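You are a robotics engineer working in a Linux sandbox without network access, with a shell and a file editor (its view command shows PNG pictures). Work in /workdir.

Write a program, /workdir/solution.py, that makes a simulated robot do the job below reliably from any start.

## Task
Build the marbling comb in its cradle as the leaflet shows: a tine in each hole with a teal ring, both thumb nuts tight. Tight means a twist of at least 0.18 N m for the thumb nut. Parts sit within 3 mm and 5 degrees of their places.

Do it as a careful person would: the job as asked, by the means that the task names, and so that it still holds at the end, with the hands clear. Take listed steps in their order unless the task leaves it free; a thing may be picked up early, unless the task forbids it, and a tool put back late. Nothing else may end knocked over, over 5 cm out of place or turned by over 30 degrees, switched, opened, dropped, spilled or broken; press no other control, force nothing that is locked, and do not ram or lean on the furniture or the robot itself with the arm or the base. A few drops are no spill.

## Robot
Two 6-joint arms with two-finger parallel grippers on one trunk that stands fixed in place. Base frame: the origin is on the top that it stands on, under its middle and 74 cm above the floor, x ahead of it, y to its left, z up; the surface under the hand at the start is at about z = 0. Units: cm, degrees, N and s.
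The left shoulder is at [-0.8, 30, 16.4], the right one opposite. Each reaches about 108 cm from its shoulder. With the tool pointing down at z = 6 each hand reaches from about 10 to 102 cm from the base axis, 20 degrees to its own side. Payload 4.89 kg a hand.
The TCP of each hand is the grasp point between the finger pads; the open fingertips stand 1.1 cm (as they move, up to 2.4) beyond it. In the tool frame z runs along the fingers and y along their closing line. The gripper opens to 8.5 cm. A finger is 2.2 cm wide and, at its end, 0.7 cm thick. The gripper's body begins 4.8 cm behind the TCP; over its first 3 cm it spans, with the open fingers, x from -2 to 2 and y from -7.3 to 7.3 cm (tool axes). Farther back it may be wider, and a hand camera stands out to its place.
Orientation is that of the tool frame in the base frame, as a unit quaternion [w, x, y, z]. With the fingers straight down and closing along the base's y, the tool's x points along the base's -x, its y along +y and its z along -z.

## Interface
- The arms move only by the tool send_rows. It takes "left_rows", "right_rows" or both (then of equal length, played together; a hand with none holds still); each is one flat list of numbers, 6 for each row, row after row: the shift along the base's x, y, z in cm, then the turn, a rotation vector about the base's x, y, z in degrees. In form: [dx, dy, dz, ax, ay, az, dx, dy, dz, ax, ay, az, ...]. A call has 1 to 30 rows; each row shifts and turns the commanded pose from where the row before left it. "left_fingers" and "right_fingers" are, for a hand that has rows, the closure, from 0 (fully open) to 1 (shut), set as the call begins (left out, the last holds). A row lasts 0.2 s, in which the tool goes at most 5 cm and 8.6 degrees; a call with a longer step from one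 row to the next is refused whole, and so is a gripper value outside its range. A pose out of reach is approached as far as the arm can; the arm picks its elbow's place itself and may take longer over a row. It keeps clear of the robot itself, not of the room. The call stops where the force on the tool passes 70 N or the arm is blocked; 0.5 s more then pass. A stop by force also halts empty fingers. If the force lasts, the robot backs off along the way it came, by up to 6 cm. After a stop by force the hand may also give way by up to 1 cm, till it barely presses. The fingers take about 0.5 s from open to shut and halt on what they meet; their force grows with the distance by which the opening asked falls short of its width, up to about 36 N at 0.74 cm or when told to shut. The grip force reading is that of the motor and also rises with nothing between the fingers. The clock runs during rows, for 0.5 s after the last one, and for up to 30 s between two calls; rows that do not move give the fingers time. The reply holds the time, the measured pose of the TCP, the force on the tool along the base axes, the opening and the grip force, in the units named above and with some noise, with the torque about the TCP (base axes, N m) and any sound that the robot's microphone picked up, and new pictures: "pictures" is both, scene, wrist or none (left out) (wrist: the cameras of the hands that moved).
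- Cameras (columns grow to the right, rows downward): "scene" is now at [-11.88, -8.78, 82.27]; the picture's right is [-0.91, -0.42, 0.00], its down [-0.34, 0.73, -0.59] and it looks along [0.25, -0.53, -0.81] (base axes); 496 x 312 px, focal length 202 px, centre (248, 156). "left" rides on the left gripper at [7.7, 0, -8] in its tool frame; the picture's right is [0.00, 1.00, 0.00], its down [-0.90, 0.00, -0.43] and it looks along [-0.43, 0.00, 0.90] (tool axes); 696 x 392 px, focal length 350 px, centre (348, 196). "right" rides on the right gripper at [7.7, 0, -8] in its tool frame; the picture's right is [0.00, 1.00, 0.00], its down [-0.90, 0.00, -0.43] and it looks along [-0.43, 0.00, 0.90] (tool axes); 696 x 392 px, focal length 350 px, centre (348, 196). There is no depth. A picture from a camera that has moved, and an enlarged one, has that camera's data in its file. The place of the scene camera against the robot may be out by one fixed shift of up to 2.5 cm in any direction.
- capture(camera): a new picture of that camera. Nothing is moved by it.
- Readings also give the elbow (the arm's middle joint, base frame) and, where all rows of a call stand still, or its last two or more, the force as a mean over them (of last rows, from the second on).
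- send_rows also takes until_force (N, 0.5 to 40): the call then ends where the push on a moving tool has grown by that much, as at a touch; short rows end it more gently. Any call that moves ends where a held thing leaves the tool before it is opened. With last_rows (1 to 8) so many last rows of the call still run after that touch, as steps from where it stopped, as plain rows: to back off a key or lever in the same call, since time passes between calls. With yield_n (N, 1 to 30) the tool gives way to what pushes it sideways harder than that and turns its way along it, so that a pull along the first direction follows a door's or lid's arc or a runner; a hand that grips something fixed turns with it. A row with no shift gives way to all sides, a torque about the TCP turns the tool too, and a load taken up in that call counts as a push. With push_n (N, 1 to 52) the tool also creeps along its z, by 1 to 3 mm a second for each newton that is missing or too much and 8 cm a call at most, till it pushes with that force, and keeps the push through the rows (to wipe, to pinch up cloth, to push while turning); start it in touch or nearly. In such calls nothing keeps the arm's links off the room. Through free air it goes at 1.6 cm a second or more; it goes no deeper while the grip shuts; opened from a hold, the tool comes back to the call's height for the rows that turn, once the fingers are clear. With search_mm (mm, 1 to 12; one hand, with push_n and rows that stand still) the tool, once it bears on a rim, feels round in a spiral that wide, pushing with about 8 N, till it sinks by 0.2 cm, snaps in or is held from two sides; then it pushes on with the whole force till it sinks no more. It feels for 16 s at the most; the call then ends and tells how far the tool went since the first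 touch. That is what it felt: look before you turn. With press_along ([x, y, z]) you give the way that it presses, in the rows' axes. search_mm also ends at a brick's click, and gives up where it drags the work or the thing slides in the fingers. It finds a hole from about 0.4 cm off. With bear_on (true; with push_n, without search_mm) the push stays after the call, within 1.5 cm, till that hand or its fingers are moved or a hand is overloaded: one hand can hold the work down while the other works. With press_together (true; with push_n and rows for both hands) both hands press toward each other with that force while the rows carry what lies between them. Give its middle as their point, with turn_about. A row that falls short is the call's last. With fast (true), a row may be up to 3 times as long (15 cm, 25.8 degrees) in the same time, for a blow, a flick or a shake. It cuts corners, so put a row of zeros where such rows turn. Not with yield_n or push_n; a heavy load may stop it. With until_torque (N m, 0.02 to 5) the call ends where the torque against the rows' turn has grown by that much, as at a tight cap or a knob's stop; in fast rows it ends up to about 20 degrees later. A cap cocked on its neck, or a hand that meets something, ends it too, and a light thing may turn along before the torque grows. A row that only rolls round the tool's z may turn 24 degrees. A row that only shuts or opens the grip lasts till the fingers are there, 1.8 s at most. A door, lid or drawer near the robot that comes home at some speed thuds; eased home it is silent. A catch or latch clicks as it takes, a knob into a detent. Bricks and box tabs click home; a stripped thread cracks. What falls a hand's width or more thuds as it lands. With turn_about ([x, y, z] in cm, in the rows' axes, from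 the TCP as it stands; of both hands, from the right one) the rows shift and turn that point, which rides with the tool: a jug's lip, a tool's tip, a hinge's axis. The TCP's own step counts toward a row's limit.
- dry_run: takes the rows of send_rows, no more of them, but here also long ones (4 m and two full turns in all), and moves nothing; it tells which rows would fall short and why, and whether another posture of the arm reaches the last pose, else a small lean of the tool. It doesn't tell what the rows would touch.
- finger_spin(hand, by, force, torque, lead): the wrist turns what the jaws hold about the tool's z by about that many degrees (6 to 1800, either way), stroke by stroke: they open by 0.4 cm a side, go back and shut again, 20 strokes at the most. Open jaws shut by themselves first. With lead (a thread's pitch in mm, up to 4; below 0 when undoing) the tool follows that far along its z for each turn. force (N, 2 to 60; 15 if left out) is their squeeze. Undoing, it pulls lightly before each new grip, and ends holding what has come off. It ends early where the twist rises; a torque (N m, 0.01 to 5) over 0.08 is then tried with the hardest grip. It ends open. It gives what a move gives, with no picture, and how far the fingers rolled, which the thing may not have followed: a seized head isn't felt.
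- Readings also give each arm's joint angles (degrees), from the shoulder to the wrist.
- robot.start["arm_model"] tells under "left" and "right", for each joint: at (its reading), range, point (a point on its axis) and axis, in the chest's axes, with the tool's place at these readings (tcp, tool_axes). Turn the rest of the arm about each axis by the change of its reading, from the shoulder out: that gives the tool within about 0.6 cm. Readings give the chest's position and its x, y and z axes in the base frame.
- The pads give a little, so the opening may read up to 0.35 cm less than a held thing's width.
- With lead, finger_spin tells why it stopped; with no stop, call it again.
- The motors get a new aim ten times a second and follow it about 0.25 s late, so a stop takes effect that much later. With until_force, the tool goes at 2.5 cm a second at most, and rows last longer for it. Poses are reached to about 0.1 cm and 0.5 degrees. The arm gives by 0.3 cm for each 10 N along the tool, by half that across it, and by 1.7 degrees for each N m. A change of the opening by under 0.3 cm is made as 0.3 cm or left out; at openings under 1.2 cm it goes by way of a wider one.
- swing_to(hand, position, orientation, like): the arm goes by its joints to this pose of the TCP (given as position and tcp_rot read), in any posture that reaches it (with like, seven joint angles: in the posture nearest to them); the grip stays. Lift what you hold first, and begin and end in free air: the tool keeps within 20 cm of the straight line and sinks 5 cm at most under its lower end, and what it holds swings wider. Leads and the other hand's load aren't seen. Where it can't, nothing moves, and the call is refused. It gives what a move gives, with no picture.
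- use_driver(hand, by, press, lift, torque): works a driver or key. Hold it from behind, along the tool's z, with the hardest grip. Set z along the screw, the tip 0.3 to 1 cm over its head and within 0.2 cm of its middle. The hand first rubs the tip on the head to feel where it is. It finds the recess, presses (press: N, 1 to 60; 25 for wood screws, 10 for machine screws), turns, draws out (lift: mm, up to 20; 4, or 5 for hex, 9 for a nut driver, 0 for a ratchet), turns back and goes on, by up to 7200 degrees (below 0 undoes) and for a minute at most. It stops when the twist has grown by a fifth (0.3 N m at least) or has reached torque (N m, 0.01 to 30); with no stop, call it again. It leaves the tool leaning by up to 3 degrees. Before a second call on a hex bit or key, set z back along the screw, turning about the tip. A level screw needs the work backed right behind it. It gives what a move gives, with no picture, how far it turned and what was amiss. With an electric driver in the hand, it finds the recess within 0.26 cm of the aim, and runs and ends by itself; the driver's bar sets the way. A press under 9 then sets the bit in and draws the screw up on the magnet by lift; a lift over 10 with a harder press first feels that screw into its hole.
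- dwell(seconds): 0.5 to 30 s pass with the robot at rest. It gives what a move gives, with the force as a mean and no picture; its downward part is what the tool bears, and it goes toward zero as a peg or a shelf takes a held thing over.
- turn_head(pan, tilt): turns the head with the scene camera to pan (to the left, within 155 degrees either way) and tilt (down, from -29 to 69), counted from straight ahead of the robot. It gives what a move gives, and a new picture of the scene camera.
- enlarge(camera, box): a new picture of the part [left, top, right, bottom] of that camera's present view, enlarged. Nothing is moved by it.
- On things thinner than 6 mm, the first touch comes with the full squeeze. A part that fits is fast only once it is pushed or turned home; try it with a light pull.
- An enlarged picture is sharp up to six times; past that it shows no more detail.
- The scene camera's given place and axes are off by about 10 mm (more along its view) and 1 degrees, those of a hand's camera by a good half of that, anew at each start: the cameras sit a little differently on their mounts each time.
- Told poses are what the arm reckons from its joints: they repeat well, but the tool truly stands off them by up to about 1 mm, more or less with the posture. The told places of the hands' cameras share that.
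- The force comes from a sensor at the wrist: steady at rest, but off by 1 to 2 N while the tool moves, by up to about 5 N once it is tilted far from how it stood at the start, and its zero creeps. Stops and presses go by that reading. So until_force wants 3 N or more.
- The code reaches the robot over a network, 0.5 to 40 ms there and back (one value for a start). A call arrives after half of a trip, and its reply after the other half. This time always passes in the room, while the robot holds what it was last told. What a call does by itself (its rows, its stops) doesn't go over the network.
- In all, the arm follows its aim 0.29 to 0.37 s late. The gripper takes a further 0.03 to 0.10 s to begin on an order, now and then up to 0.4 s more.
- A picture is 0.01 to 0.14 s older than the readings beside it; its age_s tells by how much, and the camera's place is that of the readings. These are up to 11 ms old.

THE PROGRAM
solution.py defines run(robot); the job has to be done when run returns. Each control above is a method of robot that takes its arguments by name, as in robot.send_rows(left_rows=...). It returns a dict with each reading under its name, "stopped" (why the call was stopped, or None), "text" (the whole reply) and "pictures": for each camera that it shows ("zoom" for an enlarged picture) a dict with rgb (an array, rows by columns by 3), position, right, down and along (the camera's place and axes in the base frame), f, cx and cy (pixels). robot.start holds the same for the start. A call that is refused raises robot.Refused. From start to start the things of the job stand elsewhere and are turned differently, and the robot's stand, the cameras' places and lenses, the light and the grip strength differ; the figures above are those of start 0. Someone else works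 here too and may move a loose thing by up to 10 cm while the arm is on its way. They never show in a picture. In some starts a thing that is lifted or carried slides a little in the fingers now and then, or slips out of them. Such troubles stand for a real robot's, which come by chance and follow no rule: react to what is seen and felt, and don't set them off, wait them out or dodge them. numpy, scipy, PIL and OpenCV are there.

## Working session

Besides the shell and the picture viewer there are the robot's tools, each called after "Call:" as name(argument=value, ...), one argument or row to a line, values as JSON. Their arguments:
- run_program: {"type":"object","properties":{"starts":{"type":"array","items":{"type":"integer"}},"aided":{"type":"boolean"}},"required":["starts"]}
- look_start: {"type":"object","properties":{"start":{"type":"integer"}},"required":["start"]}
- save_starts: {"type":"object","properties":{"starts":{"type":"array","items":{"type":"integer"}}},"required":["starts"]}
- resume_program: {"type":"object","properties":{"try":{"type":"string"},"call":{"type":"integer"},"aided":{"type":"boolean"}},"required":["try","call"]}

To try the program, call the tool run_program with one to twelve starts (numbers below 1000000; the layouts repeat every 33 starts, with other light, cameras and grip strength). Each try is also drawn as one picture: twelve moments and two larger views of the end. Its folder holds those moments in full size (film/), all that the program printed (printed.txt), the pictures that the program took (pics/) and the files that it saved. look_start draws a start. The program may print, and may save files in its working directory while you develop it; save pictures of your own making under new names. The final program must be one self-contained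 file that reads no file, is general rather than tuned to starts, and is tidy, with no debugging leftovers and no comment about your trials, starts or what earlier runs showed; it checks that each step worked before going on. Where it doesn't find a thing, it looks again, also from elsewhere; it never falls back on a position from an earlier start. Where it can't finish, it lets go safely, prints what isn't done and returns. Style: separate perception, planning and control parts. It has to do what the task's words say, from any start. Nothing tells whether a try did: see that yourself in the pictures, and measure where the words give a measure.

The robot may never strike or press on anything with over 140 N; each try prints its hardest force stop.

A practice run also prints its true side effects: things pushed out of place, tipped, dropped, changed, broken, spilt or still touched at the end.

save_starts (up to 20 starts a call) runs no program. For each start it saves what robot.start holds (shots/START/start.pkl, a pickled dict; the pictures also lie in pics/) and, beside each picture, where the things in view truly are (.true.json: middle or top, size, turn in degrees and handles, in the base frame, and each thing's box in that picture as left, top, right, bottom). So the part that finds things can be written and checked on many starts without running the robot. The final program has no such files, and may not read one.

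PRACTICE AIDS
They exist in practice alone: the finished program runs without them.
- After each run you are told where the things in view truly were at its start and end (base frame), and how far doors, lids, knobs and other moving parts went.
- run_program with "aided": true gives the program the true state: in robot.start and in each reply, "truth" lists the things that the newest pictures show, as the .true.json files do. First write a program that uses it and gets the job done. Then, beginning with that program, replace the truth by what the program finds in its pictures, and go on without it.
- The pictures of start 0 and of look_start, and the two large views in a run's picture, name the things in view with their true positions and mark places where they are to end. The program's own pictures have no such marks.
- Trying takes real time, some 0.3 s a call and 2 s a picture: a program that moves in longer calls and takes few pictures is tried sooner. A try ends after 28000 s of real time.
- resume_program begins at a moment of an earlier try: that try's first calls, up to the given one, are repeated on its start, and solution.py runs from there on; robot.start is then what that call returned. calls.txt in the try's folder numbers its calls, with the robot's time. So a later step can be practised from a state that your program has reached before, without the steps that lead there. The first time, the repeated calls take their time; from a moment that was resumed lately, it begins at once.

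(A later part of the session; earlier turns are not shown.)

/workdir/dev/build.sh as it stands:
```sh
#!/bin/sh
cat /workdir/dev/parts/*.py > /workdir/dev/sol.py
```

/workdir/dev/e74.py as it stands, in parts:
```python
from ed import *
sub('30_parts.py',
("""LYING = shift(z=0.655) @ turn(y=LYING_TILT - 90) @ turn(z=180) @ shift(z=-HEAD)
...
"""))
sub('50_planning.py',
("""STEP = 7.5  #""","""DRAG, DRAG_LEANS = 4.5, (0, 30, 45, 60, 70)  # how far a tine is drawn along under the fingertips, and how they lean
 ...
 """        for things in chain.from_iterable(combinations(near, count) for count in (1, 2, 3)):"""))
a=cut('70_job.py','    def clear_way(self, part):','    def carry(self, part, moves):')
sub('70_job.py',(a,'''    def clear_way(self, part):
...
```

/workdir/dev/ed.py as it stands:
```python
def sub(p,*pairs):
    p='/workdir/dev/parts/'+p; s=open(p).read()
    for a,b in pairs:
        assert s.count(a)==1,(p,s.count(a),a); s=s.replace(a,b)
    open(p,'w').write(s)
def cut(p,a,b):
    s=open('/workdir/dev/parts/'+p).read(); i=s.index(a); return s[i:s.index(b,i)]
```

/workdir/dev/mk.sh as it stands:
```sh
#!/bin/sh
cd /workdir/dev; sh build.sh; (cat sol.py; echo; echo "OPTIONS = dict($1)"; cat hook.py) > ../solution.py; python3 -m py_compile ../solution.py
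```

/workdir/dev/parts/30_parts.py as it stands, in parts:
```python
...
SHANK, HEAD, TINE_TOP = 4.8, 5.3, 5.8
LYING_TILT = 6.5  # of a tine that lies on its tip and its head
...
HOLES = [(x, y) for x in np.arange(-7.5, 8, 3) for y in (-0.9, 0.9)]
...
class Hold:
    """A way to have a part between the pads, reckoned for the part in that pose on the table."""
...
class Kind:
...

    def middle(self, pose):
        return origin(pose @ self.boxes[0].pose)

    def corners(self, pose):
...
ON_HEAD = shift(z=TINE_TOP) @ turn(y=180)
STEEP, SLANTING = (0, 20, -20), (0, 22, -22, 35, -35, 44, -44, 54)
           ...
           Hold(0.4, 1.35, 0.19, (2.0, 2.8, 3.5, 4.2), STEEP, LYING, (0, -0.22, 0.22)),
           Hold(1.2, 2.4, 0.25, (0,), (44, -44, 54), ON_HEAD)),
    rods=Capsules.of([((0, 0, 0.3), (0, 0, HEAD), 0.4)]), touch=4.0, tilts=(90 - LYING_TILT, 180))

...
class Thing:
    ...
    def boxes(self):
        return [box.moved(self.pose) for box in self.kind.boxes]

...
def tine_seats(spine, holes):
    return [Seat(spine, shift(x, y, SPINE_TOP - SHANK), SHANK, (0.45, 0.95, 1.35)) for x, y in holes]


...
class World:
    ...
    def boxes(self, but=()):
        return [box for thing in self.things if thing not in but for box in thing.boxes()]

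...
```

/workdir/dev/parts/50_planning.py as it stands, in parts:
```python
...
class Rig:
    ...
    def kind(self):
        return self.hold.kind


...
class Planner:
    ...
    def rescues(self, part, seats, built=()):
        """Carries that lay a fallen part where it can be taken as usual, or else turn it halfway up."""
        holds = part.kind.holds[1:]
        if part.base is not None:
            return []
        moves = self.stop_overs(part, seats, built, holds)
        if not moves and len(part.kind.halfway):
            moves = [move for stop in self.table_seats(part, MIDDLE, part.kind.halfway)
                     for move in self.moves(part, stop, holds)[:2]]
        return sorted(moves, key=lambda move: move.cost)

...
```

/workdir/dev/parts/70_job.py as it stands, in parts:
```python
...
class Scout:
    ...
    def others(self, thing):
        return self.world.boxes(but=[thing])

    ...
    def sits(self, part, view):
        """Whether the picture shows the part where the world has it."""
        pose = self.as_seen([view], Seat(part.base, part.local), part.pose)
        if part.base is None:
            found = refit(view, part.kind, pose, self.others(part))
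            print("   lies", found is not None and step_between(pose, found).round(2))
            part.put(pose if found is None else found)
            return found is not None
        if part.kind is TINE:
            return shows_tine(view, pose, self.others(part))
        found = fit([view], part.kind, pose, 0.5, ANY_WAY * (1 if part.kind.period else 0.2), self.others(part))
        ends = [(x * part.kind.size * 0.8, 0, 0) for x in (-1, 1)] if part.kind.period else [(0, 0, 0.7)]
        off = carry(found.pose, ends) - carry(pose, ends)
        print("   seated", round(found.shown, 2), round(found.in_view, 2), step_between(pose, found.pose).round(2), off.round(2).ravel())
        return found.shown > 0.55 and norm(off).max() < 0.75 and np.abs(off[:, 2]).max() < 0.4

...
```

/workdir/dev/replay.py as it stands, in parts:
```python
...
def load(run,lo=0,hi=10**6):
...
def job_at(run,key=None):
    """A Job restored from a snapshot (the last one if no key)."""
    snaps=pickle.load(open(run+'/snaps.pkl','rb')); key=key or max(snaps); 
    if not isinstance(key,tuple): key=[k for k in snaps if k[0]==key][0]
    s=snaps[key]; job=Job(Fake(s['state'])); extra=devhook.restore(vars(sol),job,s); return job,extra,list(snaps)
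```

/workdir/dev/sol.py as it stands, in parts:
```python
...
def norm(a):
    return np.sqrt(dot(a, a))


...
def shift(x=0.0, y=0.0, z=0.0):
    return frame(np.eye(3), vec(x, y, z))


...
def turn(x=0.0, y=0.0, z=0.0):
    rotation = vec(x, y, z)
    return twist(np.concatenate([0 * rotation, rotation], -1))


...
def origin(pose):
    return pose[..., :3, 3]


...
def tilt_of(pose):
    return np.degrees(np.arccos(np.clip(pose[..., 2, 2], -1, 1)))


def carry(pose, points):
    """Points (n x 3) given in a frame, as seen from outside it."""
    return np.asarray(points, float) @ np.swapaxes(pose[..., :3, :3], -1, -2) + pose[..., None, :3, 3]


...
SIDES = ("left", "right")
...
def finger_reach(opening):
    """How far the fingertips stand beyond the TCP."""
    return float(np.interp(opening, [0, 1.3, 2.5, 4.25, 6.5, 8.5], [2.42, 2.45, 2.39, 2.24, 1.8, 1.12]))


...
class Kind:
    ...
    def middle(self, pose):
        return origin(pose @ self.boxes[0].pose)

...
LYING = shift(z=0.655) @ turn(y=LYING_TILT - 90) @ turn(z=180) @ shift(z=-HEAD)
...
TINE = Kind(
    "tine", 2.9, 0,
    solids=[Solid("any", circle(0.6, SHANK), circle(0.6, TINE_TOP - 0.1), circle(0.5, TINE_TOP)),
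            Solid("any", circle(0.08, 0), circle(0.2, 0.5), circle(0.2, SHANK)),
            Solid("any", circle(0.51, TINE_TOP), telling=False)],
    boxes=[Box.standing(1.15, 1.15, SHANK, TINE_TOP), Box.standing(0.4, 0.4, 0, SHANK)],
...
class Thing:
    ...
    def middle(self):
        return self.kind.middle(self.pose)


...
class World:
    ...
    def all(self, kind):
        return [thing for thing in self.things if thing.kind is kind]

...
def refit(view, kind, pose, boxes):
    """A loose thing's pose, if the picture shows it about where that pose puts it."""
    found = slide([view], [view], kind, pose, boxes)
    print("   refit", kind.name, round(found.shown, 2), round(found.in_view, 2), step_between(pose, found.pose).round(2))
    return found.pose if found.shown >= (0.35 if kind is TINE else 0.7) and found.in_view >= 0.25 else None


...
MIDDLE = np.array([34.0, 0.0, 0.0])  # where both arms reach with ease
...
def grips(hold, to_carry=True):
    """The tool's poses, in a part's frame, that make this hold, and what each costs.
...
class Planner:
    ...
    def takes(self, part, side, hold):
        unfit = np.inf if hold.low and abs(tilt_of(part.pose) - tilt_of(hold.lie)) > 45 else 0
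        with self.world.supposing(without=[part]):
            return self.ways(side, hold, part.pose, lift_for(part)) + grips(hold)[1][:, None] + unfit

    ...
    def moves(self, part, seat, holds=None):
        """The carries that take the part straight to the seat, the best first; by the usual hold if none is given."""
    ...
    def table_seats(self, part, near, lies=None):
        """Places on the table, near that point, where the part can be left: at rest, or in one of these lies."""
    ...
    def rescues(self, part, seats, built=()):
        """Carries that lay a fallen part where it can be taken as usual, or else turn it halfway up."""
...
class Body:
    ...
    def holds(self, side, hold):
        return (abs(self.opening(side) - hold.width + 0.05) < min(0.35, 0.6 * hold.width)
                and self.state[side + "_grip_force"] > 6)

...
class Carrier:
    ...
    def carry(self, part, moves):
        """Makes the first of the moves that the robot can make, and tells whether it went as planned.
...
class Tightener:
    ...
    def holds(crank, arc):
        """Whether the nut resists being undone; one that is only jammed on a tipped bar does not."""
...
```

Call:
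resume_program(
  try="047_start412",
  call=219,
)

```text
start 412: the program ran to its end; ended at 1693 s after 865 calls; force stops 0; side effects: none; picture: runs/054_start412/film.png
truly, at the start (base frame, cm): comb spine middle [20.3, -20.5, 2.4], turned 9.0 degrees; comb tine middle [27.2, -4.7, 3.3], turned -56.0 degrees; comb tine middle [29.3, -8.1, 3.3], turned -56.0 degrees; comb tine middle [31.4, -11.5, 3.3], turned -56.0 degrees; comb tine middle [13.3, -64.3, 3.3], turned -94.0 degrees; comb tine middle [13.1, -68.3, 3.3], turned -94.0 degrees; comb tine middle [13.0, -72.3, 3.3], turned -94.0 degrees; comb handle bar middle [42.0, -81.6, 1.8], turned 70.0 degrees; thumb nut middle [30.8, -44.1, 0.7], turned -116.0 degrees; thumb nut middle [28.3, -61.2, 0.7], turned -3.0 degrees; tine holder middle [29.2, -8.1, 1.4], turned -58.0 degrees; tine holder middle [13.1, -68.3, 1.4], turned -92.0 degrees
truly, at the end (base frame, cm): comb spine middle [20.5, -41.0, 7.2], turned 90.0 degrees; comb tine middle [21.4, -42.5, 4.3], turned 17.0 degrees; comb tine middle [21.4, -36.5, 4.3], turned -90.0 degrees; comb tine middle [27.0, -73.4, 0.4], turned -176.0 degrees; comb tine middle [19.5, -45.5, 4.3], turned -131.0 degrees; comb tine middle [21.3, -48.5, 4.3], turned -30.0 degrees; comb handle bar middle [38.0, -34.2, 1.8], turned 90.0 degrees; thumb nut middle [30.8, -44.1, 0.7], turned -116.0 degrees; thumb nut middle [30.0, -28.1, 0.7], turned 27.0 degrees
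[0] resume (np.float64(0.10000000000000142), '/workdir/runs/047_start412/snaps.pkl', (219, 'find'))
[463] A step failed, as the tine was not found again.
[701] A step failed, as the tine was not found again.
[862] A step failed, as the tine was not found again.
[865] Not done: set the tines, lay the handle bar, start the nuts, tighten the nuts.
[865] END 1693.2 cpu 287
```

```bash
cd /workdir/runs; grep -n "^## [0-9A-Z]\|located" 054_start412/trace.txt | cut -c1-160 | head -40
```

```text
35:##    located [ 28.22 -69.48   0.5 ] 180.0
43:## 389 carry spine left 0 3.0 [ 20.3 -20.5   0. ] [ 20.5 -41.    4.8]
84:## 425 carry tine left 0 0.6 [ 31.4 -11.5   0.4] [ 21.4 -36.5   1.4]
129:## 458 carry tine left 0 0.7 [29.3 -8.   0.4] [ 19.6 -33.5   1.4]
174:## 492 carry tine left 0 0.9 [27.2 -4.7  0.4] [ 21.4 -42.5   1.4]
217:## 528 carry tine left 0 3.6 [ 32.3 -39.3   0.1] [ 19.6 -45.5   1.4]
263:## 571 carry tine right 0 3.8 [ 21.3 -11.9   0.1] [ 21.4 -48.5   1.4]
307:## 614 drag right 18.3 [ 28.2 -69.5   0.5] [2.3 3.9 0. ] 120
636:## A step failed, as the tine was not found again.
958:## A step failed, as the tine was not found again.
1172:## A step failed, as the tine was not found again.
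1176:## Not done: set the tines, lay the handle bar, start the nuts, tighten the nuts.
1177:## END 1693.2 cpu 287
```

```bash
cd /workdir/dev; cat > t61.py <<'E'
from replay import *
run='/workdir/runs/054_start412'
keys=sorted(pickle.load(open(run+"/snaps.pkl","rb"))); print(keys)
job,extra,keys=job_at(run,keys[0]); w,p,b=job.world,job.planner,job.body
t=[t for t in w.all(TINE) if tilt_of(t.pose)>170][0]; print(t.middle())
for i,h in enumerate(TINE.holds):
    print(i,len(grips(h)[0]),[int(np.isfinite(p.takes(t,s,h)).sum()) for s in SIDES])
h=TINE.holds[3]
seats=p.table_seats(t,MIDDLE)[:10]
for s in seats[:4]: print(origin(s.pose).round(1),len(p.moves(t,s,[h])))
for g in grips(h)[0]:
    tool=LYING@g; print(round(180-tilt_of(tool)), carry(tool,[(x,0,finger_reach(1.2)) for x in(-1.1,1.1)]).round(2).ravel(), origin(tool).round(1))
E
python3 t61.py
```

```text
[(29, 'carry'), (63, 'carry'), (94, 'carry'), (124, 'carry'), (151, 'carry'), (183, 'carry'), (226, 'find'), (862, 'end')]
[ 28.215 -69.483   0.5  ]
0 10 [0, 0]
1 18 [0, 0]
2 72 [0, 0]
3 6 [0, 62]
[21.4 -5.4  0.1] 0
[19.4 -7.4  0.1] 0
[ 24.6 -10.6   0.1] 0
[21.4 -9.4  0.1] 0
140 [ 1.41 -0.    1.77 -0.28  0.    0.37] [ 2.1  0.  -0.8]
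53 [ 1.13  0.   -0.75 -0.21  0.    0.99] [2.4 0.  1.6]
52 [-0.21 -0.    0.99  1.13  0.   -0.75] [ 2.4 -0.   1.6]
140 [-0.28  0.    0.37  1.41  0.    1.77] [ 2.1  0.  -0.8]
150 [ 1.63 -0.    1.47 -0.28  0.    0.39] [ 1.9  0.  -1.2]
42 [ 1.41  0.   -0.5  -0.21  0.    0.98] [2.3 0.  2. ]
```

```bash
cd /workdir/dev; python3 - <<'E'
from ed import *
sub('30_parts.py',("Hold(1.2, 2.4, 0.25, (0,), (44, -44, 54), ON_HEAD)),","Hold(0.4, 2.4, 3.3, (0,), STEEP, ON_HEAD)),"),
("touch=4.0, tilts=(90 - LYING_TILT, 180))","touch=4.0, tilts=(90 - LYING_TILT, 180),\n    halfway=shift(z=[0.55]) @ turn(y=-120) @ shift(z=-TINE_TOP))"))
E
sh build.sh; cat >> t61.py <<'E'
import time; t0=time.time()
m=p.rescues(t,tine_seats(job.spine,[HOLES[0]])); print(len(m),time.time()-t0)
for k in m[:3]: print(k.side,round(k.cost,1),TINE.holds.index(k.hold),origin(k.seat.pose).round(1))
E
python3 t61.py; sh mk.sh "extra='/workdir/dev/x_resume.py',runs='047_*',carries=3,tines_only=True"
```

```text
[(29, 'carry'), (63, 'carry'), (94, 'carry'), (124, 'carry'), (151, 'carry'), (183, 'carry'), (226, 'find'), (862, 'end')]
[ 28.215 -69.483   0.5  ]
0 10 [0, 0]
1 18 [0, 0]
2 72 [0, 0]
3 6 [0, 138]
[21.4 -5.4  0.1] 0
[19.4 -7.4  0.1] 0
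[ 24.6 -10.6   0.1] 0
[21.4 -9.4  0.1] 0
96 [ 2.89 -0.    1.43  2.64  0.   -0.75] [5.2 0.  0.1]
96 [ 2.64  0.   -0.75  2.89  0.    1.43] [5.2 0.  0.1]
116 [ 3.68 -0.    1.72  2.7   0.   -0.25] [ 5.4  0.  -0.4]
76 [ 3.35  0.   -1.21  2.83  0.    0.93] [5.5 0.  0.4]
76 [ 2.83 -0.    0.93  3.35  0.   -1.21] [ 5.5 -0.   0.4]
116 [ 2.7   0.   -0.25  3.68  0.    1.72] [ 5.4 -0.  -0.4]
94 7.664530992507935
right 1.8 3 [  7.6 -27.5   3.4]
right 1.8 3 [  7.6 -27.5   3.4]
right 2.8 3 [  7.  -28.    3.4]
```

Call:
resume_program(
  try="047_start412",
  call=219,
)

```text
start 412: the program ran to its end; ended at 574 s after 162 calls; force stops 0; side effects: none; picture: runs/055_start412/film.png
truly, at the start (base frame, cm): comb spine middle [20.3, -20.5, 2.4], turned 9.0 degrees; comb tine middle [27.2, -4.7, 3.3], turned -56.0 degrees; comb tine middle [29.3, -8.1, 3.3], turned -56.0 degrees; comb tine middle [31.4, -11.5, 3.3], turned -56.0 degrees; comb tine middle [13.3, -64.3, 3.3], turned -94.0 degrees; comb tine middle [13.1, -68.3, 3.3], turned -94.0 degrees; comb tine middle [13.0, -72.3, 3.3], turned -94.0 degrees; comb handle bar middle [42.0, -81.6, 1.8], turned 70.0 degrees; thumb nut middle [30.8, -44.1, 0.7], turned -116.0 degrees; thumb nut middle [28.3, -61.2, 0.7], turned -3.0 degrees; tine holder middle [29.2, -8.1, 1.4], turned -58.0 degrees; tine holder middle [13.1, -68.3, 1.4], turned -92.0 degrees
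truly, at the end (base frame, cm): comb spine middle [20.2, -20.4, 2.4], turned 10.0 degrees; comb tine middle [27.2, -4.7, 3.3], turned -56.0 degrees; comb tine middle [29.3, -8.1, 3.3], turned -56.0 degrees; comb tine middle [31.4, -11.5, 3.3], turned -56.0 degrees; comb tine middle [33.8, -54.5, 0.4], turned 176.0 degrees; comb tine middle [31.8, -36.5, 0.4], turned 177.0 degrees; comb tine middle [18.4, -11.9, 0.4], turned -89.0 degrees; comb handle bar middle [38.0, -34.2, 1.8], turned 90.0 degrees; thumb nut middle [30.8, -44.1, 0.7], turned -116.0 degrees; thumb nut middle [30.0, -28.1, 0.7], turned 27.0 degrees; comb leaflet middle [55.1, -46.8, 13.3], turned -89.0 degrees
[0] resume (np.float64(0.10000000000000142), '/workdir/runs/047_start412/snaps.pkl', (219, 'find'))
[60] Trying again, as the tine is not where it was.
[92] Trying again, as the fingers missed the tine.
[162] STOP enough
[162] END 574.4 cpu 44
```

```bash
cd /workdir/runs; grep -n "^## [0-9A-Z]\|located\|refit" 055_start412/trace.txt | cut -c1-160 | head -40; grep -B12 "missed" 055_start412/trace.txt | cut -c1-200
```

```text
35:##    located [ 28.2  -69.44   0.5 ] 180.0
39:## 381 carry tine right 3 1.9 [ 28.2 -69.4   5.8] [  7.6 -27.5   3.4]
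41:##    refit tine 0.68 1.0 [ 0.12 -0.22 -0.    0.   -0.    0.  ]
44:##    refit tine 0.72 0.97 [ 0.02 -0.05  0.    0.   -0.   -0.  ]
67:##    refit tine 0.41 0.91 [ 0.5  -2.19 -0.   -0.   -0.   25.24]
73:## 423 carry tine right 2 5.7 [  8.1 -29.7   3.4] [ 34.  -57.3   0.1]
76:##    refit tine 0.07 1.0 [-1.63 -1.55 -0.    0.   -0.   21.77]
77:## Trying again, as the tine is not where it was.
98:##    located [ 10.79 -29.62   0.74] 83.5
106:## 468 carry tine left 2 14.0 [  6.2 -27.    0.1] [ 24.7 -24.    0.1]
109:##    refit tine 0.93 1.0 [-0.09  0.12 -0.    0.    0.   -0.42]
113:##    refit tine 0.9 1.0 [ 0.05  0.07  0.    0.   -0.   -1.41]
120:## Trying again, as the fingers missed the tine.
138:##    located [  9.41 -31.2    0.74] 83.5
143:## 503 carry tine left 2 12.5 [  6.  -27.2   0.1] [ 24.7 -24.    0.1]
146:##    refit tine 0.81 1.0 [ 0.09 -0.1  -0.   -0.   -0.   -0.65]
150:##    refit tine 0.91 1.0 [-0.1  -0.07  0.    0.   -0.    1.07]
174:##    refit tine 1.0 1.0 [ -0.05  -0.42  -0.    -0.    -0.   -10.48]
181:## 544 carry tine right 2 6.7 [ 24.7 -24.4   0.1] [ 34.  -57.3   0.1]
184:##    refit tine 1.0 1.0 [-0.18 -0.18  0.    0.    0.    2.45]
188:##    refit tine 0.93 1.0 [ 0.08  0.06  0.    0.    0.   -0.73]
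212:##    refit tine 1.0 1.0 [-0.09 -0.16  0.   -0.   -0.   -0.16]
214:## STOP enough
215:## END 574.4 cpu 44
##    tine shown [0.99 1.   0.   0.14 0.77]
##    refit tine 0.93 1.0 [-0.09  0.12 -0.    0.    0.   -0.42]
85 469.5 send_rows l n5 d[1.08 -0.51 -3.76 -0.23 0.06 -0.75]  p[5.21 -26.29 7.64] F[-0.2 0.1 0.9] T[0.02 -0.01 0.02] o1.4 g0.1 
86 469.5 capture
##    tine shown [1.   1.   0.   0.24 0.69]
##    refit tine 0.9 1.0 [ 0.05  0.07  0.    0.   -0.   -1.41]
87 472.4 send_rows l n6 d[1.53 -0.88 -4.7 0.12 0.14 -1.23] {'until_force': 7} p[6.73 -27.14 2.95] F[-0.3 0.3 1.3] T[0.01 0.01 0.02] o1.4 g0.1 
88 473.2 send_rows l n1 d[0.01 -0.03 -0.01 0.07 0.2 -0.17]  p[6.8 -27.23 2.95] F[-0.1 0.2 1.5] T[0.03 0.02 0.01] o1.4 g0.1 
89 474.0 send_rows l n1 d[-0.06 0.06 -0.01 0.21 -0.31 0.23]  p[6.66 -27.2 2.96] F[-0.4 0.2 1.1] T[0.02 -0.03 0.0] o1.4 g0.0 
90 474.9 send_rows l n1 d[0.08 0.03 -0.02 -0.34 -0.06 -0.35]  p[6.76 -27.14 2.94] F[-0.1 0.2 1.5] T[0.03 0.04 0.0] o1.4 g0.0 
91 476.2 send_rows l n5 d[-0.02 -0.03 -0.6 0.1 0.21 0.31] {'until_force': 3.0} p[6.76 -27.15 2.67] F[-0.1 0.3 1.7] T[0.06 0.01 0.01] o1.4 g0.4 TOUCH
92 477.2 send_rows l n1 d[0.0 0.0 0.0 0.0 0.0 0.0] {'left_fingers': 1.0} p[6.72 -27.13 2.89] F[-1.0 0.6 5.3] T[0.09 0.06 -0.01] o0.0 g24.3 
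## Trying again, as the fingers missed the tine.
```

```bash
cd /workdir/dev; cat parts/47_locate.py parts/46_checks.py
```

```text
def leads(view, kind, things):
    """Rough poses, each with its score, at which a picture may show a thing: on the table or on top of another."""
    boxes = [box for thing in things for box in thing.boxes()]
    found = Painting(view, kind, boxes).proposals(8)
    for box in [box for box in boxes if 2 < box.half[0] * box.half[1] < 100 and tilt_of(box.pose) < 10]:
        z = box.pose[2, 3] + box.half[2]
        found += Painting(view, kind, boxes, z).proposals(
            2, lambda seeds: box.distance(seeds * [1, 1, 0] + z * UP) < (kind.size if kind.period else 1.0))
    return [(pose, score) for pose, score in found if not in_conflict(kind, pose, view, things)]


def match_tine(views, close_ups, guess, spread, boxes):
    """Fits a loose tine.  Its shank mirrors the room and has no steady outline, so the paints have to vouch for it."""
    paintings = [Painting(view, TINE, boxes, origin(guess @ inverse(LYING))[2]) for view in views]
    pose = match_paints(paintings, guess, spread)
    head, shank, *clutter = np.mean([list(painting.shares(pose @ inverse(LYING))) for painting in paintings], 0)
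    edges = fit(close_ups, TINE, pose, 0.25, spread * [0.4, 0.4, 0.4, 0, 0, 0] + 1e-3, boxes, solids=TINE.solids[:1])
    print("   tine shown", np.round([head, shank, *clutter, edges.shown], 2))
    return replace(edges, pose=edges.pose if edges.shown > 0.7 else pose, shown=min(head, shank) - 0.4 * sum(clutter))


def slide(views, close_ups, kind, guess, boxes):
    """Fits a loose thing that may only have slid and turned on what it lies on."""
    if kind is TINE and tilt_of(guess) < 170:
        return match_tine(views, close_ups, guess, np.array([0.6, 0.6, 0, 0, 0, 7]), boxes)
    return fit(close_ups, kind, guess, 0.6, ON_TABLE / 5, boxes)


def refit(view, kind, pose, boxes):
    """A loose thing's pose, if the picture shows it about where that pose puts it."""
    found = slide([view], [view], kind, pose, boxes)
    print("   refit", kind.name, round(found.shown, 2), round(found.in_view, 2), step_between(pose, found.pose).round(2))
    return found.pose if found.shown >= (0.35 if kind is TINE else 0.7) and found.in_view >= 0.25 else None


def tumble(views, close_ups, kind, guess, boxes):
    """Fits of a thing that may lie in any way near the guess."""
    if kind is TINE:
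        return [match_tine(views, close_ups, guess, np.array([0.6, 0.6, 0.7, 9, 9, 9]), boxes)]
    paintings = [Painting(view, kind, boxes, guess[2, 3]) for view in views]
    pose = match_paints(paintings, guess, np.array([0.6, 0.6, 0.7, 4, 4, 4]) * np.repeat([1, kind.period > 0], 3))
    starts = pose @ shift(z=kind.marks[0].points[0, 2] - 0.3) @ kind.tumbles @ shift(*-kind.middle(np.eye(4)))
    error, freedom = min(kind.size / 3, 1.3), ANY_WAY * [1, 1, 1, 3, 3, 3]
    return [fit(close_ups, kind, start, error, freedom, boxes) for start in starts]


def laid_down(kind, pose, tilt):
    """The nearest pose with that tilt in which the thing lies on the table."""
    heading = turn(z=np.degrees(np.arctan2(pose[1, 2], pose[0, 2])))
    spin = yaw_of(inverse(heading @ turn(y=tilt_of(pose))) @ pose) if kind.period else 0.0
    turned = heading @ turn(y=tilt) @ turn(z=spin)
    pose = shift(*kind.middle(pose) - kind.middle(turned)) @ turned
    return shift(z=-kind.lowest(pose)) @ pose


def locate(views, close_ups, kind, guess, boxes):
    """A thing's pose near the guess, if these pictures from several sides agree on one.

    It is taken to lie flat on the table, unless another pose fits far better, or a little and has a prop.
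    """
    def merit(found):
        agreeing = np.concatenate([t.agrees(found.pose) for t in found.traces] + [[0]]).mean() * (kind.period > 0)
        return (found.shown + 0.3 * agreeing) * min(found.in_view / 0.5, 1) * (kind.lowest(found.pose) > -0.5)

    free = max(tumble(views, close_ups, kind, guess, boxes), key=merit)
    twins = free.pose @ kind.boxes[0].pose @ turn(x=[0, 180] if kind.period else [0]) @ inverse(kind.boxes[0].pose)
    laid = max((slide(views, close_ups, kind, laid_down(kind, pose, tilt), boxes)
                for pose, tilt in product(twins, kind.tilts)), key=merit)
    centres, radii = kind.rods.moved(free.pose).spheres()
    propped = min((box.distance(centres) - radii).min() for box in boxes) < 0.3 and (
        abs(tilt_of(free.pose) - tilt_of(laid.pose)) > 5 or kind.lowest(free.pose) > 0.4)
    best = free if merit(free) > merit(laid) + (0.02 if propped else 0.2) else laid
    print("   laid", round(merit(free), 2), round(tilt_of(free.pose)), round(merit(laid), 2), round(tilt_of(laid.pose)), propped, round(best.shown, 2), round(best.in_view, 2))
    if best.shown < kind.chance or best.in_view < 0.4:
        return None
    return shift(z=max(0.0, -kind.lowest(best.pose))) @ best.pose
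def ringed_holes(view, spine):
    """The holes that have a teal ring, or None if the picture does not tell for every hole."""
    rings = np.array([carry(spine.pose, circle(0.52, SPINE_TOP, x, y, 12)) for x, y in HOLES])
    seen = view.sees(rings)
    teal = (view.sample(view.paint("teal"), view.project(rings)) * seen).sum(1) / np.maximum(seen.sum(1), 1)
    if (seen.mean(1) < 0.5).any() or (np.abs(teal - 0.3) < 0.1).any():
        return None
    return [hole for hole, share in zip(HOLES, teal) if share > 0.3]


def shows_tine(view, pose, boxes):
    """Whether a tine's bare metal head shows where that pose puts it; None if the place is out of sight."""
    inside = np.concatenate([circle(0.3, z, count=8) for z in (SHANK + 0.3, TINE_TOP)])
    if view.sees(carry(pose, inside), boxes).mean() < 0.7:
        return None
    head = fit([view], TINE, pose, 0.25, np.array([0.12, 0.12, 0.1, 0.5, 0.5, 1e-3]), boxes, shift(), TINE.solids[:1])
    pixels = view.project(carry(head.pose, inside))
    grey, light = view.sample(view.paint("grey"), pixels).mean(), view.sample(view.light, pixels).mean()
    print("   tine?", round(head.shown, 2), round(grey, 2), round(light, 2))
    return grey > 0.6 and head.shown + min(abs(light), 0.3) > 0.6


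def fit_held(view, kind, tool, held):
    """Where a held part sits in the fingers: about as before, or else slid and swivelled between the pads."""
    across = unit(held[1, :3] * [1, 1, 0])
    pivot = frame(np.stack([np.cross(across, UP), across, UP], 1), carry(inverse(held), [PADS])[0])

    def attempt(slip, error, freedom):
        found = fit([view], kind, tool @ held @ pivot @ slip @ inverse(pivot), error, freedom, pivot=pivot)
        if kind in (TINE, BAR):  # one stretch of them looks like another, but for the tine's tip and the bar's holes
            x, y, z = np.abs(found.traces[0].points.T)
            landmark = found.traces[0].agrees(found.pose)[z < 0.4 if kind is TINE else (x > 9.5) & (y < 1)]
            found.shown *= 0.7 + 0.3 * landmark.sum() / max(len(landmark), 1)
        return found

    for aslant in {TINE: (0, 3, -3), NUT: (0,)}.get(kind, ()):
        snug = attempt(turn(x=aslant), 0.25, AS_GRIPPED)
        change = step_between(tool @ held @ pivot @ turn(x=aslant), snug.pose @ pivot)
        if snug.shown > 0.8 and norm(change[:3]) < 0.3 and norm(change[3:]) < 3.5:
            return snug
    best = attempt(np.eye(4), 0.8 if kind.period else 0.3, SLID)
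    if best.shown < 0.8:
        x, z, swivel = grid((-0.5, 0, 0.5), (-0.4, 0.2) if kind.period else (0,), (-16, -10, -4, 4, 10, 16))
        fits = [best] + [attempt(slip, 0.4, SLID) for slip in shift(x, 0, z) @ turn(y=swivel)]
        best = max(fits, key=lambda f: (f.shown + 0.08 * (f is fits[0])) * min(f.in_view, fits[0].in_view))
    return best
```

```bash
cd /workdir/dev; python3 - <<'E'
from ed import *
sub('30_parts.py',("""    def middle(self, pose):
        return origin(pose @ self.boxes[0].pose)
""","""    def steady(self, pose):
        return np.abs(tilt_of(pose) - np.array(self.tilts)).min() < 10

    def middle(self, pose):
        return origin(pose @ self.boxes[0].pose)
"""))
sub('70_job.py',("            found = refit(view, part.kind, pose, self.others(part))\n            print(\"   lies\"","            found = refit(view, part.kind, pose, self.others(part)) if part.kind.steady(pose) else None\n            print(\"   lies\""))
sub('50_planning.py',("""            moves = [move for stop in self.table_seats(part, MIDDLE, part.kind.halfway)
                     for move in self.moves(part, stop, holds)[:2]]
""","""            moves = [replace(move, cost=move.cost + norm(origin(stop.pose) - MIDDLE) / 4)
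                     for stop in self.table_seats(part, MIDDLE, part.kind.halfway)
                     for move in self.moves(part, stop, holds)[:2]]
"""))
E
sh build.sh; python3 t61.py | tail -4; sh mk.sh ""
```

```text
94 7.061954975128174
right 7.5 3 [23.5 -9.6  3.4]
right 7.5 3 [23.5 -9.6  3.4]
right 7.9 3 [ 24.4 -10.5   3.4]
```

Call:
run_program(
  starts=[420,421,422,423,424,425,426,427,428,429,443,452],
)

```text
start 420: the program ran to its end; ended at 1744 s after 1083 calls; force stops 0; side effects: none; picture: runs/056_start420/film.png
truly, at the start (base frame, cm): comb spine middle [20.8, -18.0, 2.4], turned 159.0 degrees; comb tine middle [17.3, -74.4, 3.3], turned -113.0 degrees; comb tine middle [15.7, -78.1, 3.3], turned -113.0 degrees; comb tine middle [14.3, -81.9, 3.3], turned -113.0 degrees; comb handle bar middle [17.9, -63.8, 1.8], turned 2.0 degrees; thumb nut middle [44.5, -13.6, 0.7], turned 128.0 degrees; thumb nut middle [35.5, -47.3, 0.7], turned -118.0 degrees; comb leaflet middle [52.1, -49.5, 13.3], turned -81.0 degrees; tine holder middle [17.2, -2.9, 1.4], turned -69.0 degrees; short frame bar middle [23.0, 19.1, 0.9], turned -3.0 degrees
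truly, at the end (base frame, cm): comb spine middle [20.5, -41.0, 7.2], turned 90.0 degrees; comb handle bar middle [20.5, -40.9, 9.0], turned -90.0 degrees; thumb nut middle [20.5, -30.6, 9.1], turned -145.0 degrees; thumb nut middle [20.4, -51.4, 9.1], turned -25.0 degrees; frame leaflet middle [51.9, 45.0, 13.3], turned -90.0 degrees; short frame bar middle [23.0, 27.1, 0.9], turned 3.0 degrees
[208] Trying again, as the part slipped from the left hand.
[387] Trying again, as the part slipped from the left hand.
[1083] The comb is built and both nuts are tight.
[1083] END 1744.3 cpu 91

start 421: the program ran to its end; ended at 1782 s after 1193 calls; force stops 0; side effects: none; picture: runs/056_start421/film.png
truly, at the start (base frame, cm): comb spine middle [23.9, -16.0, 2.4], turned -7.0 degrees; comb handle bar middle [20.5, -61.6, 1.8], turned 19.0 degrees; thumb nut middle [37.3, -27.9, 0.7], turned -131.0 degrees; thumb nut middle [36.4, -48.8, 0.7], turned 112.0 degrees; comb leaflet middle [53.4, -28.8, 13.3], turned -94.0 degrees
truly, at the end (base frame, cm): comb spine middle [20.5, -41.0, 7.2], turned 90.0 degrees; comb handle bar middle [20.5, -41.0, 9.0], turned -90.0 degrees; thumb nut middle [20.5, -30.6, 9.1], turned -56.0 degrees; thumb nut middle [20.5, -51.4, 9.1], turned -42.0 degrees; frame leaflet middle [51.9, 45.0, 13.3], turned -90.0 degrees; short frame bar middle [23.0, 27.1, 0.9], turned 3.0 degrees; short frame bar middle [23.0, 19.1, 0.9], turned -3.0 degrees
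[50] A step failed, as not all parts were found.
[124] Trying again, as the tine holder is not where it was.
[275] Trying again, as the part slipped from the right hand.
[302] Trying again, as the part slipped from the right hand.
[421] Trying again, as the part slipped from the left hand.
[606] Trying again, as the tine is not where it was.
[1193] The comb is built and both nuts are tight.
[1193] END 1782.2 cpu 138

start 422: the program ran to its end; ended at 1426 s after 945 calls; force stops 0; side effects: none; picture: runs/056_start422/film.png
truly, at the start (base frame, cm): comb spine middle [27.0, -25.9, 2.4], turned -89.0 degrees; comb tine middle [17.4, -13.0, 3.3], turned -105.0 degrees; comb tine middle [16.2, -16.8, 3.3], turned -105.0 degrees; comb tine middle [15.0, -20.6, 3.3], turned -105.0 degrees; comb handle bar middle [45.8, -74.5, 1.8], turned 72.0 degrees; thumb nut middle [34.1, -34.4, 0.7], turned 119.0 degrees; thumb nut middle [30.9, -67.9, 0.7], turned 140.0 degrees; tine holder middle [20.7, -77.5, 1.4], turned -90.0 degrees; walnut bow tie middle [34.0, 9.5, 0.7], turned 8.0 degrees; walnut bow tie middle [28.5, 9.5, 0.7], turned 3.0 degrees; comb leaflet middle [50.0, -31.1, 13.3], turned -82.0 degrees; tine holder middle [16.1, -16.7, 1.4], turned -107.0 degrees
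truly, at the end (base frame, cm): comb spine middle [20.5, -41.0, 7.2], turned -90.0 degrees; comb handle bar middle [20.5, -41.0, 9.0], turned 90.0 degrees; thumb nut middle [20.4, -51.4, 9.1], turned -11.0 degrees; thumb nut middle [20.5, -30.6, 9.1], turned 55.0 degrees
[945] The comb is built and both nuts are tight.
[945] END 1425.8 cpu 69

start 423: the program ran to its end; ended at 1444 s after 902 calls; force stops 0; side effects: none; picture: runs/056_start423/film.png
truly, at the start (base frame, cm): comb spine middle [32.5, -39.0, 2.4], turned 88.0 degrees; comb tine middle [30.3, -74.6, 3.3], turned -66.0 degrees; comb tine middle [32.0, -78.3, 3.3], turned -66.0 degrees; comb tine middle [33.8, -81.9, 3.3], turned -66.0 degrees; comb handle bar middle [29.5, -63.2, 1.8], turned -7.0 degrees; thumb nut middle [38.1, -7.3, 0.7], turned 101.0 degrees; thumb nut middle [39.8, -40.0, 0.7], turned -64.0 degrees; tine holder middle [32.1, -78.3, 1.4], turned -64.0 degrees; walnut bow tie middle [23.0, 9.5, 0.7], turned -6.0 degrees; tine holder middle [17.7, -7.2, 1.4], turned -130.0 degrees; walnut bow tie middle [17.5, 9.5, 0.7], turned 4.0 degrees
truly, at the end (base frame, cm): comb spine middle [20.5, -41.0, 7.2], turned 90.0 degrees; comb tine middle [19.6, -33.4, 4.3], turned -75.0 degrees; comb handle bar middle [20.6, -40.9, 9.0], turned -90.0 degrees; thumb nut middle [20.5, -30.6, 9.1], turned 166.0 degrees; thumb nut middle [20.4, -51.4, 9.1], turned -150.0 degrees; frame leaflet middle [51.9, 45.0, 13.3], turned -90.0 degrees; walnut bow tie middle [34.0, 9.5, 0.7], turned 8.0 degrees
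[902] The comb is built and both nuts are tight.
[902] END 1443.7 cpu 61

start 424: the program ran to its end; ended at 1733 s after 1156 calls; force stops 0; side effects: none; picture: runs/056_start424/film.png
truly, at the start (base frame, cm): comb spine middle [31.3, -38.9, 2.4], turned -90.0 degrees; comb tine middle [26.5, -5.2, 3.3], turned -98.0 degrees; comb tine middle [25.8, -9.2, 3.3], turned -98.0 degrees; comb tine middle [25.1, -13.1, 3.3], turned -98.0 degrees; comb tine middle [19.5, -71.4, 3.3], turned -74.0 degrees; comb tine middle [20.6, -75.2, 3.3], turned -74.0 degrees; comb tine middle [21.9, -79.0, 3.3], turned -74.0 degrees; comb handle bar middle [47.8, -68.6, 1.8], turned -58.0 degrees; thumb nut middle [10.3, -22.9, 0.7], turned 129.0 degrees; thumb nut middle [29.9, -57.3, 0.7], turned 35.0 degrees; comb leaflet middle [47.0, -30.0, 13.3], turned -93.0 degrees; tine holder middle [20.7, -75.2, 1.4], turned -72.0 degrees; tine holder middle [25.7, -9.1, 1.4], turned -100.0 degrees
truly, at the end (base frame, cm): comb spine middle [20.5, -41.0, 7.2], turned -90.0 degrees; comb handle bar middle [20.6, -41.0, 9.0], turned 90.0 degrees; thumb nut middle [20.5, -30.6, 9.1], turned 45.0 degrees; thumb nut middle [20.4, -51.4, 9.1], turned 31.0 degrees
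[1156] The comb is built and both nuts are tight.
[1156] END 1733.1 cpu 74

start 425: the program ran to its end; ended at 1742 s after 1132 calls; force stops 0; side effects: none; picture: runs/056_start425/film.png
truly, at the start (base frame, cm): comb spine middle [14.5, -20.5, 2.4], turned -176.0 degrees; comb handle bar middle [33.1, -67.5, 1.8], turned 82.0 degrees; thumb nut middle [35.2, -33.2, 0.7], turned -167.0 degrees; thumb nut middle [32.1, -40.6, 0.7], turned 33.0 degrees; tine holder middle [16.4, -63.6, 1.4], turned -79.0 degrees; tine holder middle [16.7, -2.7, 1.4], turned -68.0 degrees; comb leaflet middle [54.6, -48.4, 13.3], turned -87.0 degrees; short frame bar middle [23.0, 19.1, 0.9], turned -3.0 degrees
truly, at the end (base frame, cm): comb spine middle [20.5, -41.0, 7.2], turned -90.0 degrees; comb handle bar middle [20.5, -40.9, 9.0], turned 90.0 degrees; thumb nut middle [20.5, -30.6, 9.1], turned -130.0 degrees; thumb nut middle [20.5, -51.4, 9.1], turned -22.0 degrees; frame leaflet middle [51.9, 45.0, 13.3], turned -90.0 degrees
[44] Trying again, as the handle bar is not where it was.
[1132] The comb is built and both nuts are tight.
[1132] END 1742.3 cpu 72

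start 426: the program ran to its end; ended at 1420 s after 909 calls; force stops 0; side effects: none; picture: runs/056_start426/film.png
truly, at the start (base frame, cm): comb spine middle [28.7, -21.6, 2.4], turned -22.0 degrees; comb tine middle [30.6, -72.4, 3.3], turned -112.0 degrees; comb tine middle [29.1, -76.2, 3.3], turned -112.0 degrees; comb tine middle [27.8, -80.0, 3.3], turned -112.0 degrees; comb handle bar middle [29.8, -56.3, 1.8], turned -117.0 degrees; thumb nut middle [40.2, -7.2, 0.7], turned -149.0 degrees; thumb nut middle [8.2, -65.5, 0.7], turned -54.0 degrees; tine holder middle [26.2, -6.6, 1.4], turned -58.0 degrees; walnut bow tie middle [28.5, 9.5, 0.7], turned 3.0 degrees; tine holder middle [29.2, -76.2, 1.4], turned -110.0 degrees; walnut bow tie middle [23.0, 9.5, 0.7], turned -6.0 degrees; walnut bow tie middle [17.5, 9.5, 0.7], turned 4.0 degrees; short frame bar middle [23.0, 19.1, 0.9], turned -3.0 degrees
truly, at the end (base frame, cm): comb spine middle [20.5, -41.0, 7.2], turned -90.0 degrees; comb handle bar middle [20.6, -40.9, 9.0], turned -90.0 degrees; thumb nut middle [20.5, -30.6, 9.1], turned 102.0 degrees; thumb nut middle [20.5, -51.4, 9.1], turned 23.0 degrees; frame leaflet middle [51.9, 45.0, 13.3], turned -90.0 degrees; short frame bar middle [23.0, 27.1, 0.9], turned 3.0 degrees; short frame bar middle [23.0, 19.1, 0.9], turned -3.0 degrees; walnut bow tie middle [28.5, 9.5, 0.7], turned 3.0 degrees
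[909] The comb is built and both nuts are tight.
[909] END 1420.3 cpu 63

start 427: the program ran to its end; ended at 1565 s after 981 calls; force stops 0; side effects: none; picture: runs/056_start427/film.png
truly, at the start (base frame, cm): comb spine middle [32.5, -33.6, 2.4], turned -104.0 degrees; comb tine middle [14.9, -68.2, 3.3], turned -123.0 degrees; comb tine middle [12.8, -71.6, 3.3], turned -123.0 degrees; comb tine middle [10.7, -75.1, 3.3], turned -123.0 degrees; comb handle bar middle [30.1, -86.6, 1.8], turned -104.0 degrees; thumb nut middle [14.8, -5.7, 0.7], turned 19.0 degrees; thumb nut middle [26.0, -56.1, 0.7], turned 82.0 degrees; tine holder middle [12.8, -71.6, 1.4], turned -121.0 degrees; walnut bow tie middle [34.0, 4.5, 0.7], turned 8.0 degrees; walnut bow tie middle [28.5, 4.5, 0.7], turned 3.0 degrees; comb leaflet middle [52.8, -48.5, 13.3], turned -81.0 degrees; walnut bow tie middle [23.0, 4.5, 0.7], turned -6.0 degrees
truly, at the end (base frame, cm): comb spine middle [20.5, -46.0, 7.2], turned -90.0 degrees; comb tine middle [21.4, -41.5, 4.3], turned -74.0 degrees; comb handle bar middle [20.5, -46.0, 9.0], turned -90.0 degrees; thumb nut middle [20.5, -35.6, 9.1], turned 102.0 degrees; thumb nut middle [20.5, -56.4, 9.1], turned 26.0 degrees; frame leaflet middle [51.9, 40.0, 13.3], turned -90.0 degrees; short frame bar middle [23.0, 22.1, 0.9], turned 3.0 degrees; short frame bar middle [23.0, 14.1, 0.9], turned -3.0 degrees; walnut bow tie middle [34.0, 4.5, 0.7], turned 8.0 degrees
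[49] Trying again, as the part slipped from the right hand.
[981] The comb is built and both nuts are tight.
[981] END 1565.4 cpu 84

start 428: the program ran to its end; ended at 2166 s after 1338 calls; force stops 0; side effects: none; picture: runs/056_start428/film.png
truly, at the start (base frame, cm): comb spine middle [25.7, -18.6, 2.4], turned 26.0 degrees; comb tine middle [18.9, 0.4, 3.3], turned -57.0 degrees; comb handle bar middle [36.9, -74.8, 1.8], turned -108.0 degrees; thumb nut middle [29.1, -37.3, 0.7], turned -31.0 degrees; thumb nut middle [36.9, -48.7, 0.7], turned 93.0 degrees; comb leaflet middle [53.2, -34.7, 13.3], turned -88.0 degrees; tine holder middle [20.9, -3.1, 1.4], turned -59.0 degrees; walnut bow tie middle [23.0, 9.5, 0.7], turned -6.0 degrees; walnut bow tie middle [17.5, 9.5, 0.7], turned 4.0 degrees
truly, at the end (base frame, cm): comb spine middle [20.5, -41.0, 7.2], turned 90.0 degrees; comb tine middle [19.6, -33.4, 4.3], turned -77.0 degrees; comb tine middle [19.6, -39.4, 4.3], turned 71.0 degrees; comb tine middle [19.5, -45.5, 4.3], turned -40.0 degrees; comb handle bar middle [20.6, -40.9, 9.0], turned 90.0 degrees; thumb nut middle [20.5, -30.6, 9.1], turned 66.0 degrees; thumb nut middle [20.4, -51.4, 9.1], turned 90.0 degrees; frame leaflet middle [51.9, 45.0, 13.3], turned -90.0 degrees; walnut bow tie middle [34.0, 9.5, 0.7], turned 8.0 degrees
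[702] Trying again, as the part slipped from the left hand.
[809] Trying again, as the part slipped from the right hand.
[1338] The comb is built and both nuts are tight.
[1338] END 2165.7 cpu 243

start 429: the program ran to its end; ended at 1698 s after 1126 calls; force stops 0; side effects: none; picture: runs/056_start429/film.png
truly, at the start (base frame, cm): comb spine middle [26.2, -26.3, 2.4], turned 168.0 degrees; comb tine middle [33.4, -75.9, 3.3], turned -83.0 degrees; comb tine middle [33.9, -79.9, 3.3], turned -83.0 degrees; comb tine middle [34.6, -83.9, 3.3], turned -83.0 degrees; comb handle bar middle [21.6, -65.6, 1.8], turned -2.0 degrees; thumb nut middle [35.8, -46.0, 0.7], turned -63.0 degrees; thumb nut middle [14.5, -72.8, 0.7], turned -162.0 degrees; tine holder middle [34.0, -79.9, 1.4], turned -81.0 degrees; walnut bow tie middle [34.0, 4.5, 0.7], turned 8.0 degrees; walnut bow tie middle [28.5, 4.5, 0.7], turned 3.0 degrees; walnut bow tie middle [23.0, 4.5, 0.7], turned -6.0 degrees; tine holder middle [20.1, -9.6, 1.4], turned -127.0 degrees; short frame bar middle [23.0, 14.1, 0.9], turned -3.0 degrees; walnut bow tie middle [17.5, 4.5, 0.7], turned 4.0 degrees; comb leaflet middle [55.9, -42.9, 13.3], turned -84.0 degrees; short frame bar middle [23.0, 22.1, 0.9], turned 3.0 degrees
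truly, at the end (base frame, cm): comb spine middle [20.5, -46.0, 7.2], turned 90.0 degrees; comb handle bar middle [20.5, -45.9, 9.0], turned -90.0 degrees; thumb nut middle [20.5, -56.4, 9.1], turned -82.0 degrees; thumb nut middle [20.5, -35.6, 9.1], turned -49.0 degrees; short frame bar middle [23.0, 22.1, 0.9], turned 3.0 degrees
[107] Trying again, as the tine holder is not where it was.
[471] Trying again, as the part slipped from the left hand.
[604] Trying again, as the part slipped from the left hand.
[1126] The comb is built and both nuts are tight.
[1126] END 1697.6 cpu 100

start 443: the program ran to its end; ended at 1598 s after 1020 calls; force stops 0; side effects: none; picture: runs/056_start443/film.png
truly, at the start (base frame, cm): comb spine middle [21.2, -26.1, 2.4], turned -6.0 degrees; comb tine middle [15.7, -7.8, 3.3], turned -59.0 degrees; comb tine middle [17.7, -11.3, 3.3], turned -59.0 degrees; comb tine middle [19.6, -14.8, 3.3], turned -59.0 degrees; comb tine middle [29.3, -72.9, 3.3], turned -109.0 degrees; comb tine middle [28.0, -76.8, 3.3], turned -109.0 degrees; comb tine middle [26.9, -80.6, 3.3], turned -109.0 degrees; comb handle bar middle [33.1, -54.5, 1.8], turned 87.0 degrees; thumb nut middle [34.3, -13.0, 0.7], turned -15.0 degrees; thumb nut middle [40.4, -71.8, 0.7], turned -74.0 degrees; walnut bow tie middle [34.0, 4.5, 0.7], turned 8.0 degrees; walnut bow tie middle [28.5, 4.5, 0.7], turned 3.0 degrees; tine holder middle [28.1, -76.8, 1.4], turned -107.0 degrees; tine holder middle [17.6, -11.3, 1.4], turned -61.0 degrees
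truly, at the end (base frame, cm): comb spine middle [20.5, -46.0, 7.2], turned 90.0 degrees; comb tine middle [21.4, -41.4, 4.3], turned 12.0 degrees; comb handle bar middle [20.6, -45.9, 9.0], turned 90.0 degrees; thumb nut middle [20.5, -35.6, 9.1], turned 73.0 degrees; thumb nut middle [20.5, -56.4, 9.1], turned 116.0 degrees; frame leaflet middle [51.9, 40.0, 13.3], turned -90.0 degrees; walnut bow tie middle [34.0, 4.5, 0.7], turned 8.0 degrees
[197] Trying again, as the part slipped from the left hand.
[343] Trying again, as the tine is not where it was.
[391] Trying again, as the tine is not where it was.
[1020] The comb is built and both nuts are tight.
[1020] END 1597.9 cpu 87

start 452: the program ran to its end; ended at 1489 s after 914 calls; force stops 0; side effects: none; picture: runs/056_start452/film.png
truly, at the start (base frame, cm): comb spine middle [32.2, 29.7, 2.4], turned -39.0 degrees; comb tine middle [39.8, 47.7, 3.3], turned -121.0 degrees; comb tine middle [37.6, 44.3, 3.3], turned -121.0 degrees; comb tine middle [35.5, 41.0, 3.3], turned -121.0 degrees; comb handle bar middle [20.6, 9.8, 1.8], turned 16.0 degrees; thumb nut middle [55.8, 34.9, 0.7], turned -155.0 degrees; thumb nut middle [-5.5, 12.0, 0.7], turned -60.0 degrees; comb leaflet middle [40.9, 0.4, 13.3], turned -130.0 degrees; tine holder middle [37.6, 44.4, 1.4], turned -123.0 degrees; walnut bow tie middle [47.4, 58.0, 0.7], turned -41.0 degrees; walnut bow tie middle [51.3, 54.1, 0.7], turned -51.0 degrees; walnut bow tie middle [55.2, 50.2, 0.7], turned -42.0 degrees; short frame bar middle [58.1, 60.9, 0.9], turned -48.0 degrees; walnut bow tie middle [59.0, 46.3, 0.7], turned -37.0 degrees; short frame bar middle [63.7, 66.6, 0.9], turned -42.0 degrees
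truly, at the end (base frame, cm): comb spine middle [13.8, 20.2, 7.2], turned -135.0 degrees; comb handle bar middle [13.8, 20.1, 9.0], turned -135.0 degrees; thumb nut middle [6.4, 12.9, 9.1], turned 173.0 degrees; thumb nut middle [21.2, 27.5, 9.1], turned 62.0 degrees; comb leaflet middle [40.9, 0.4, 13.3], turned -130.0 degrees
[243] Trying again, as the handle bar is not where it was.
[914] The comb is built and both nuts are tight.
[914] END 1489.3 cpu 63
```

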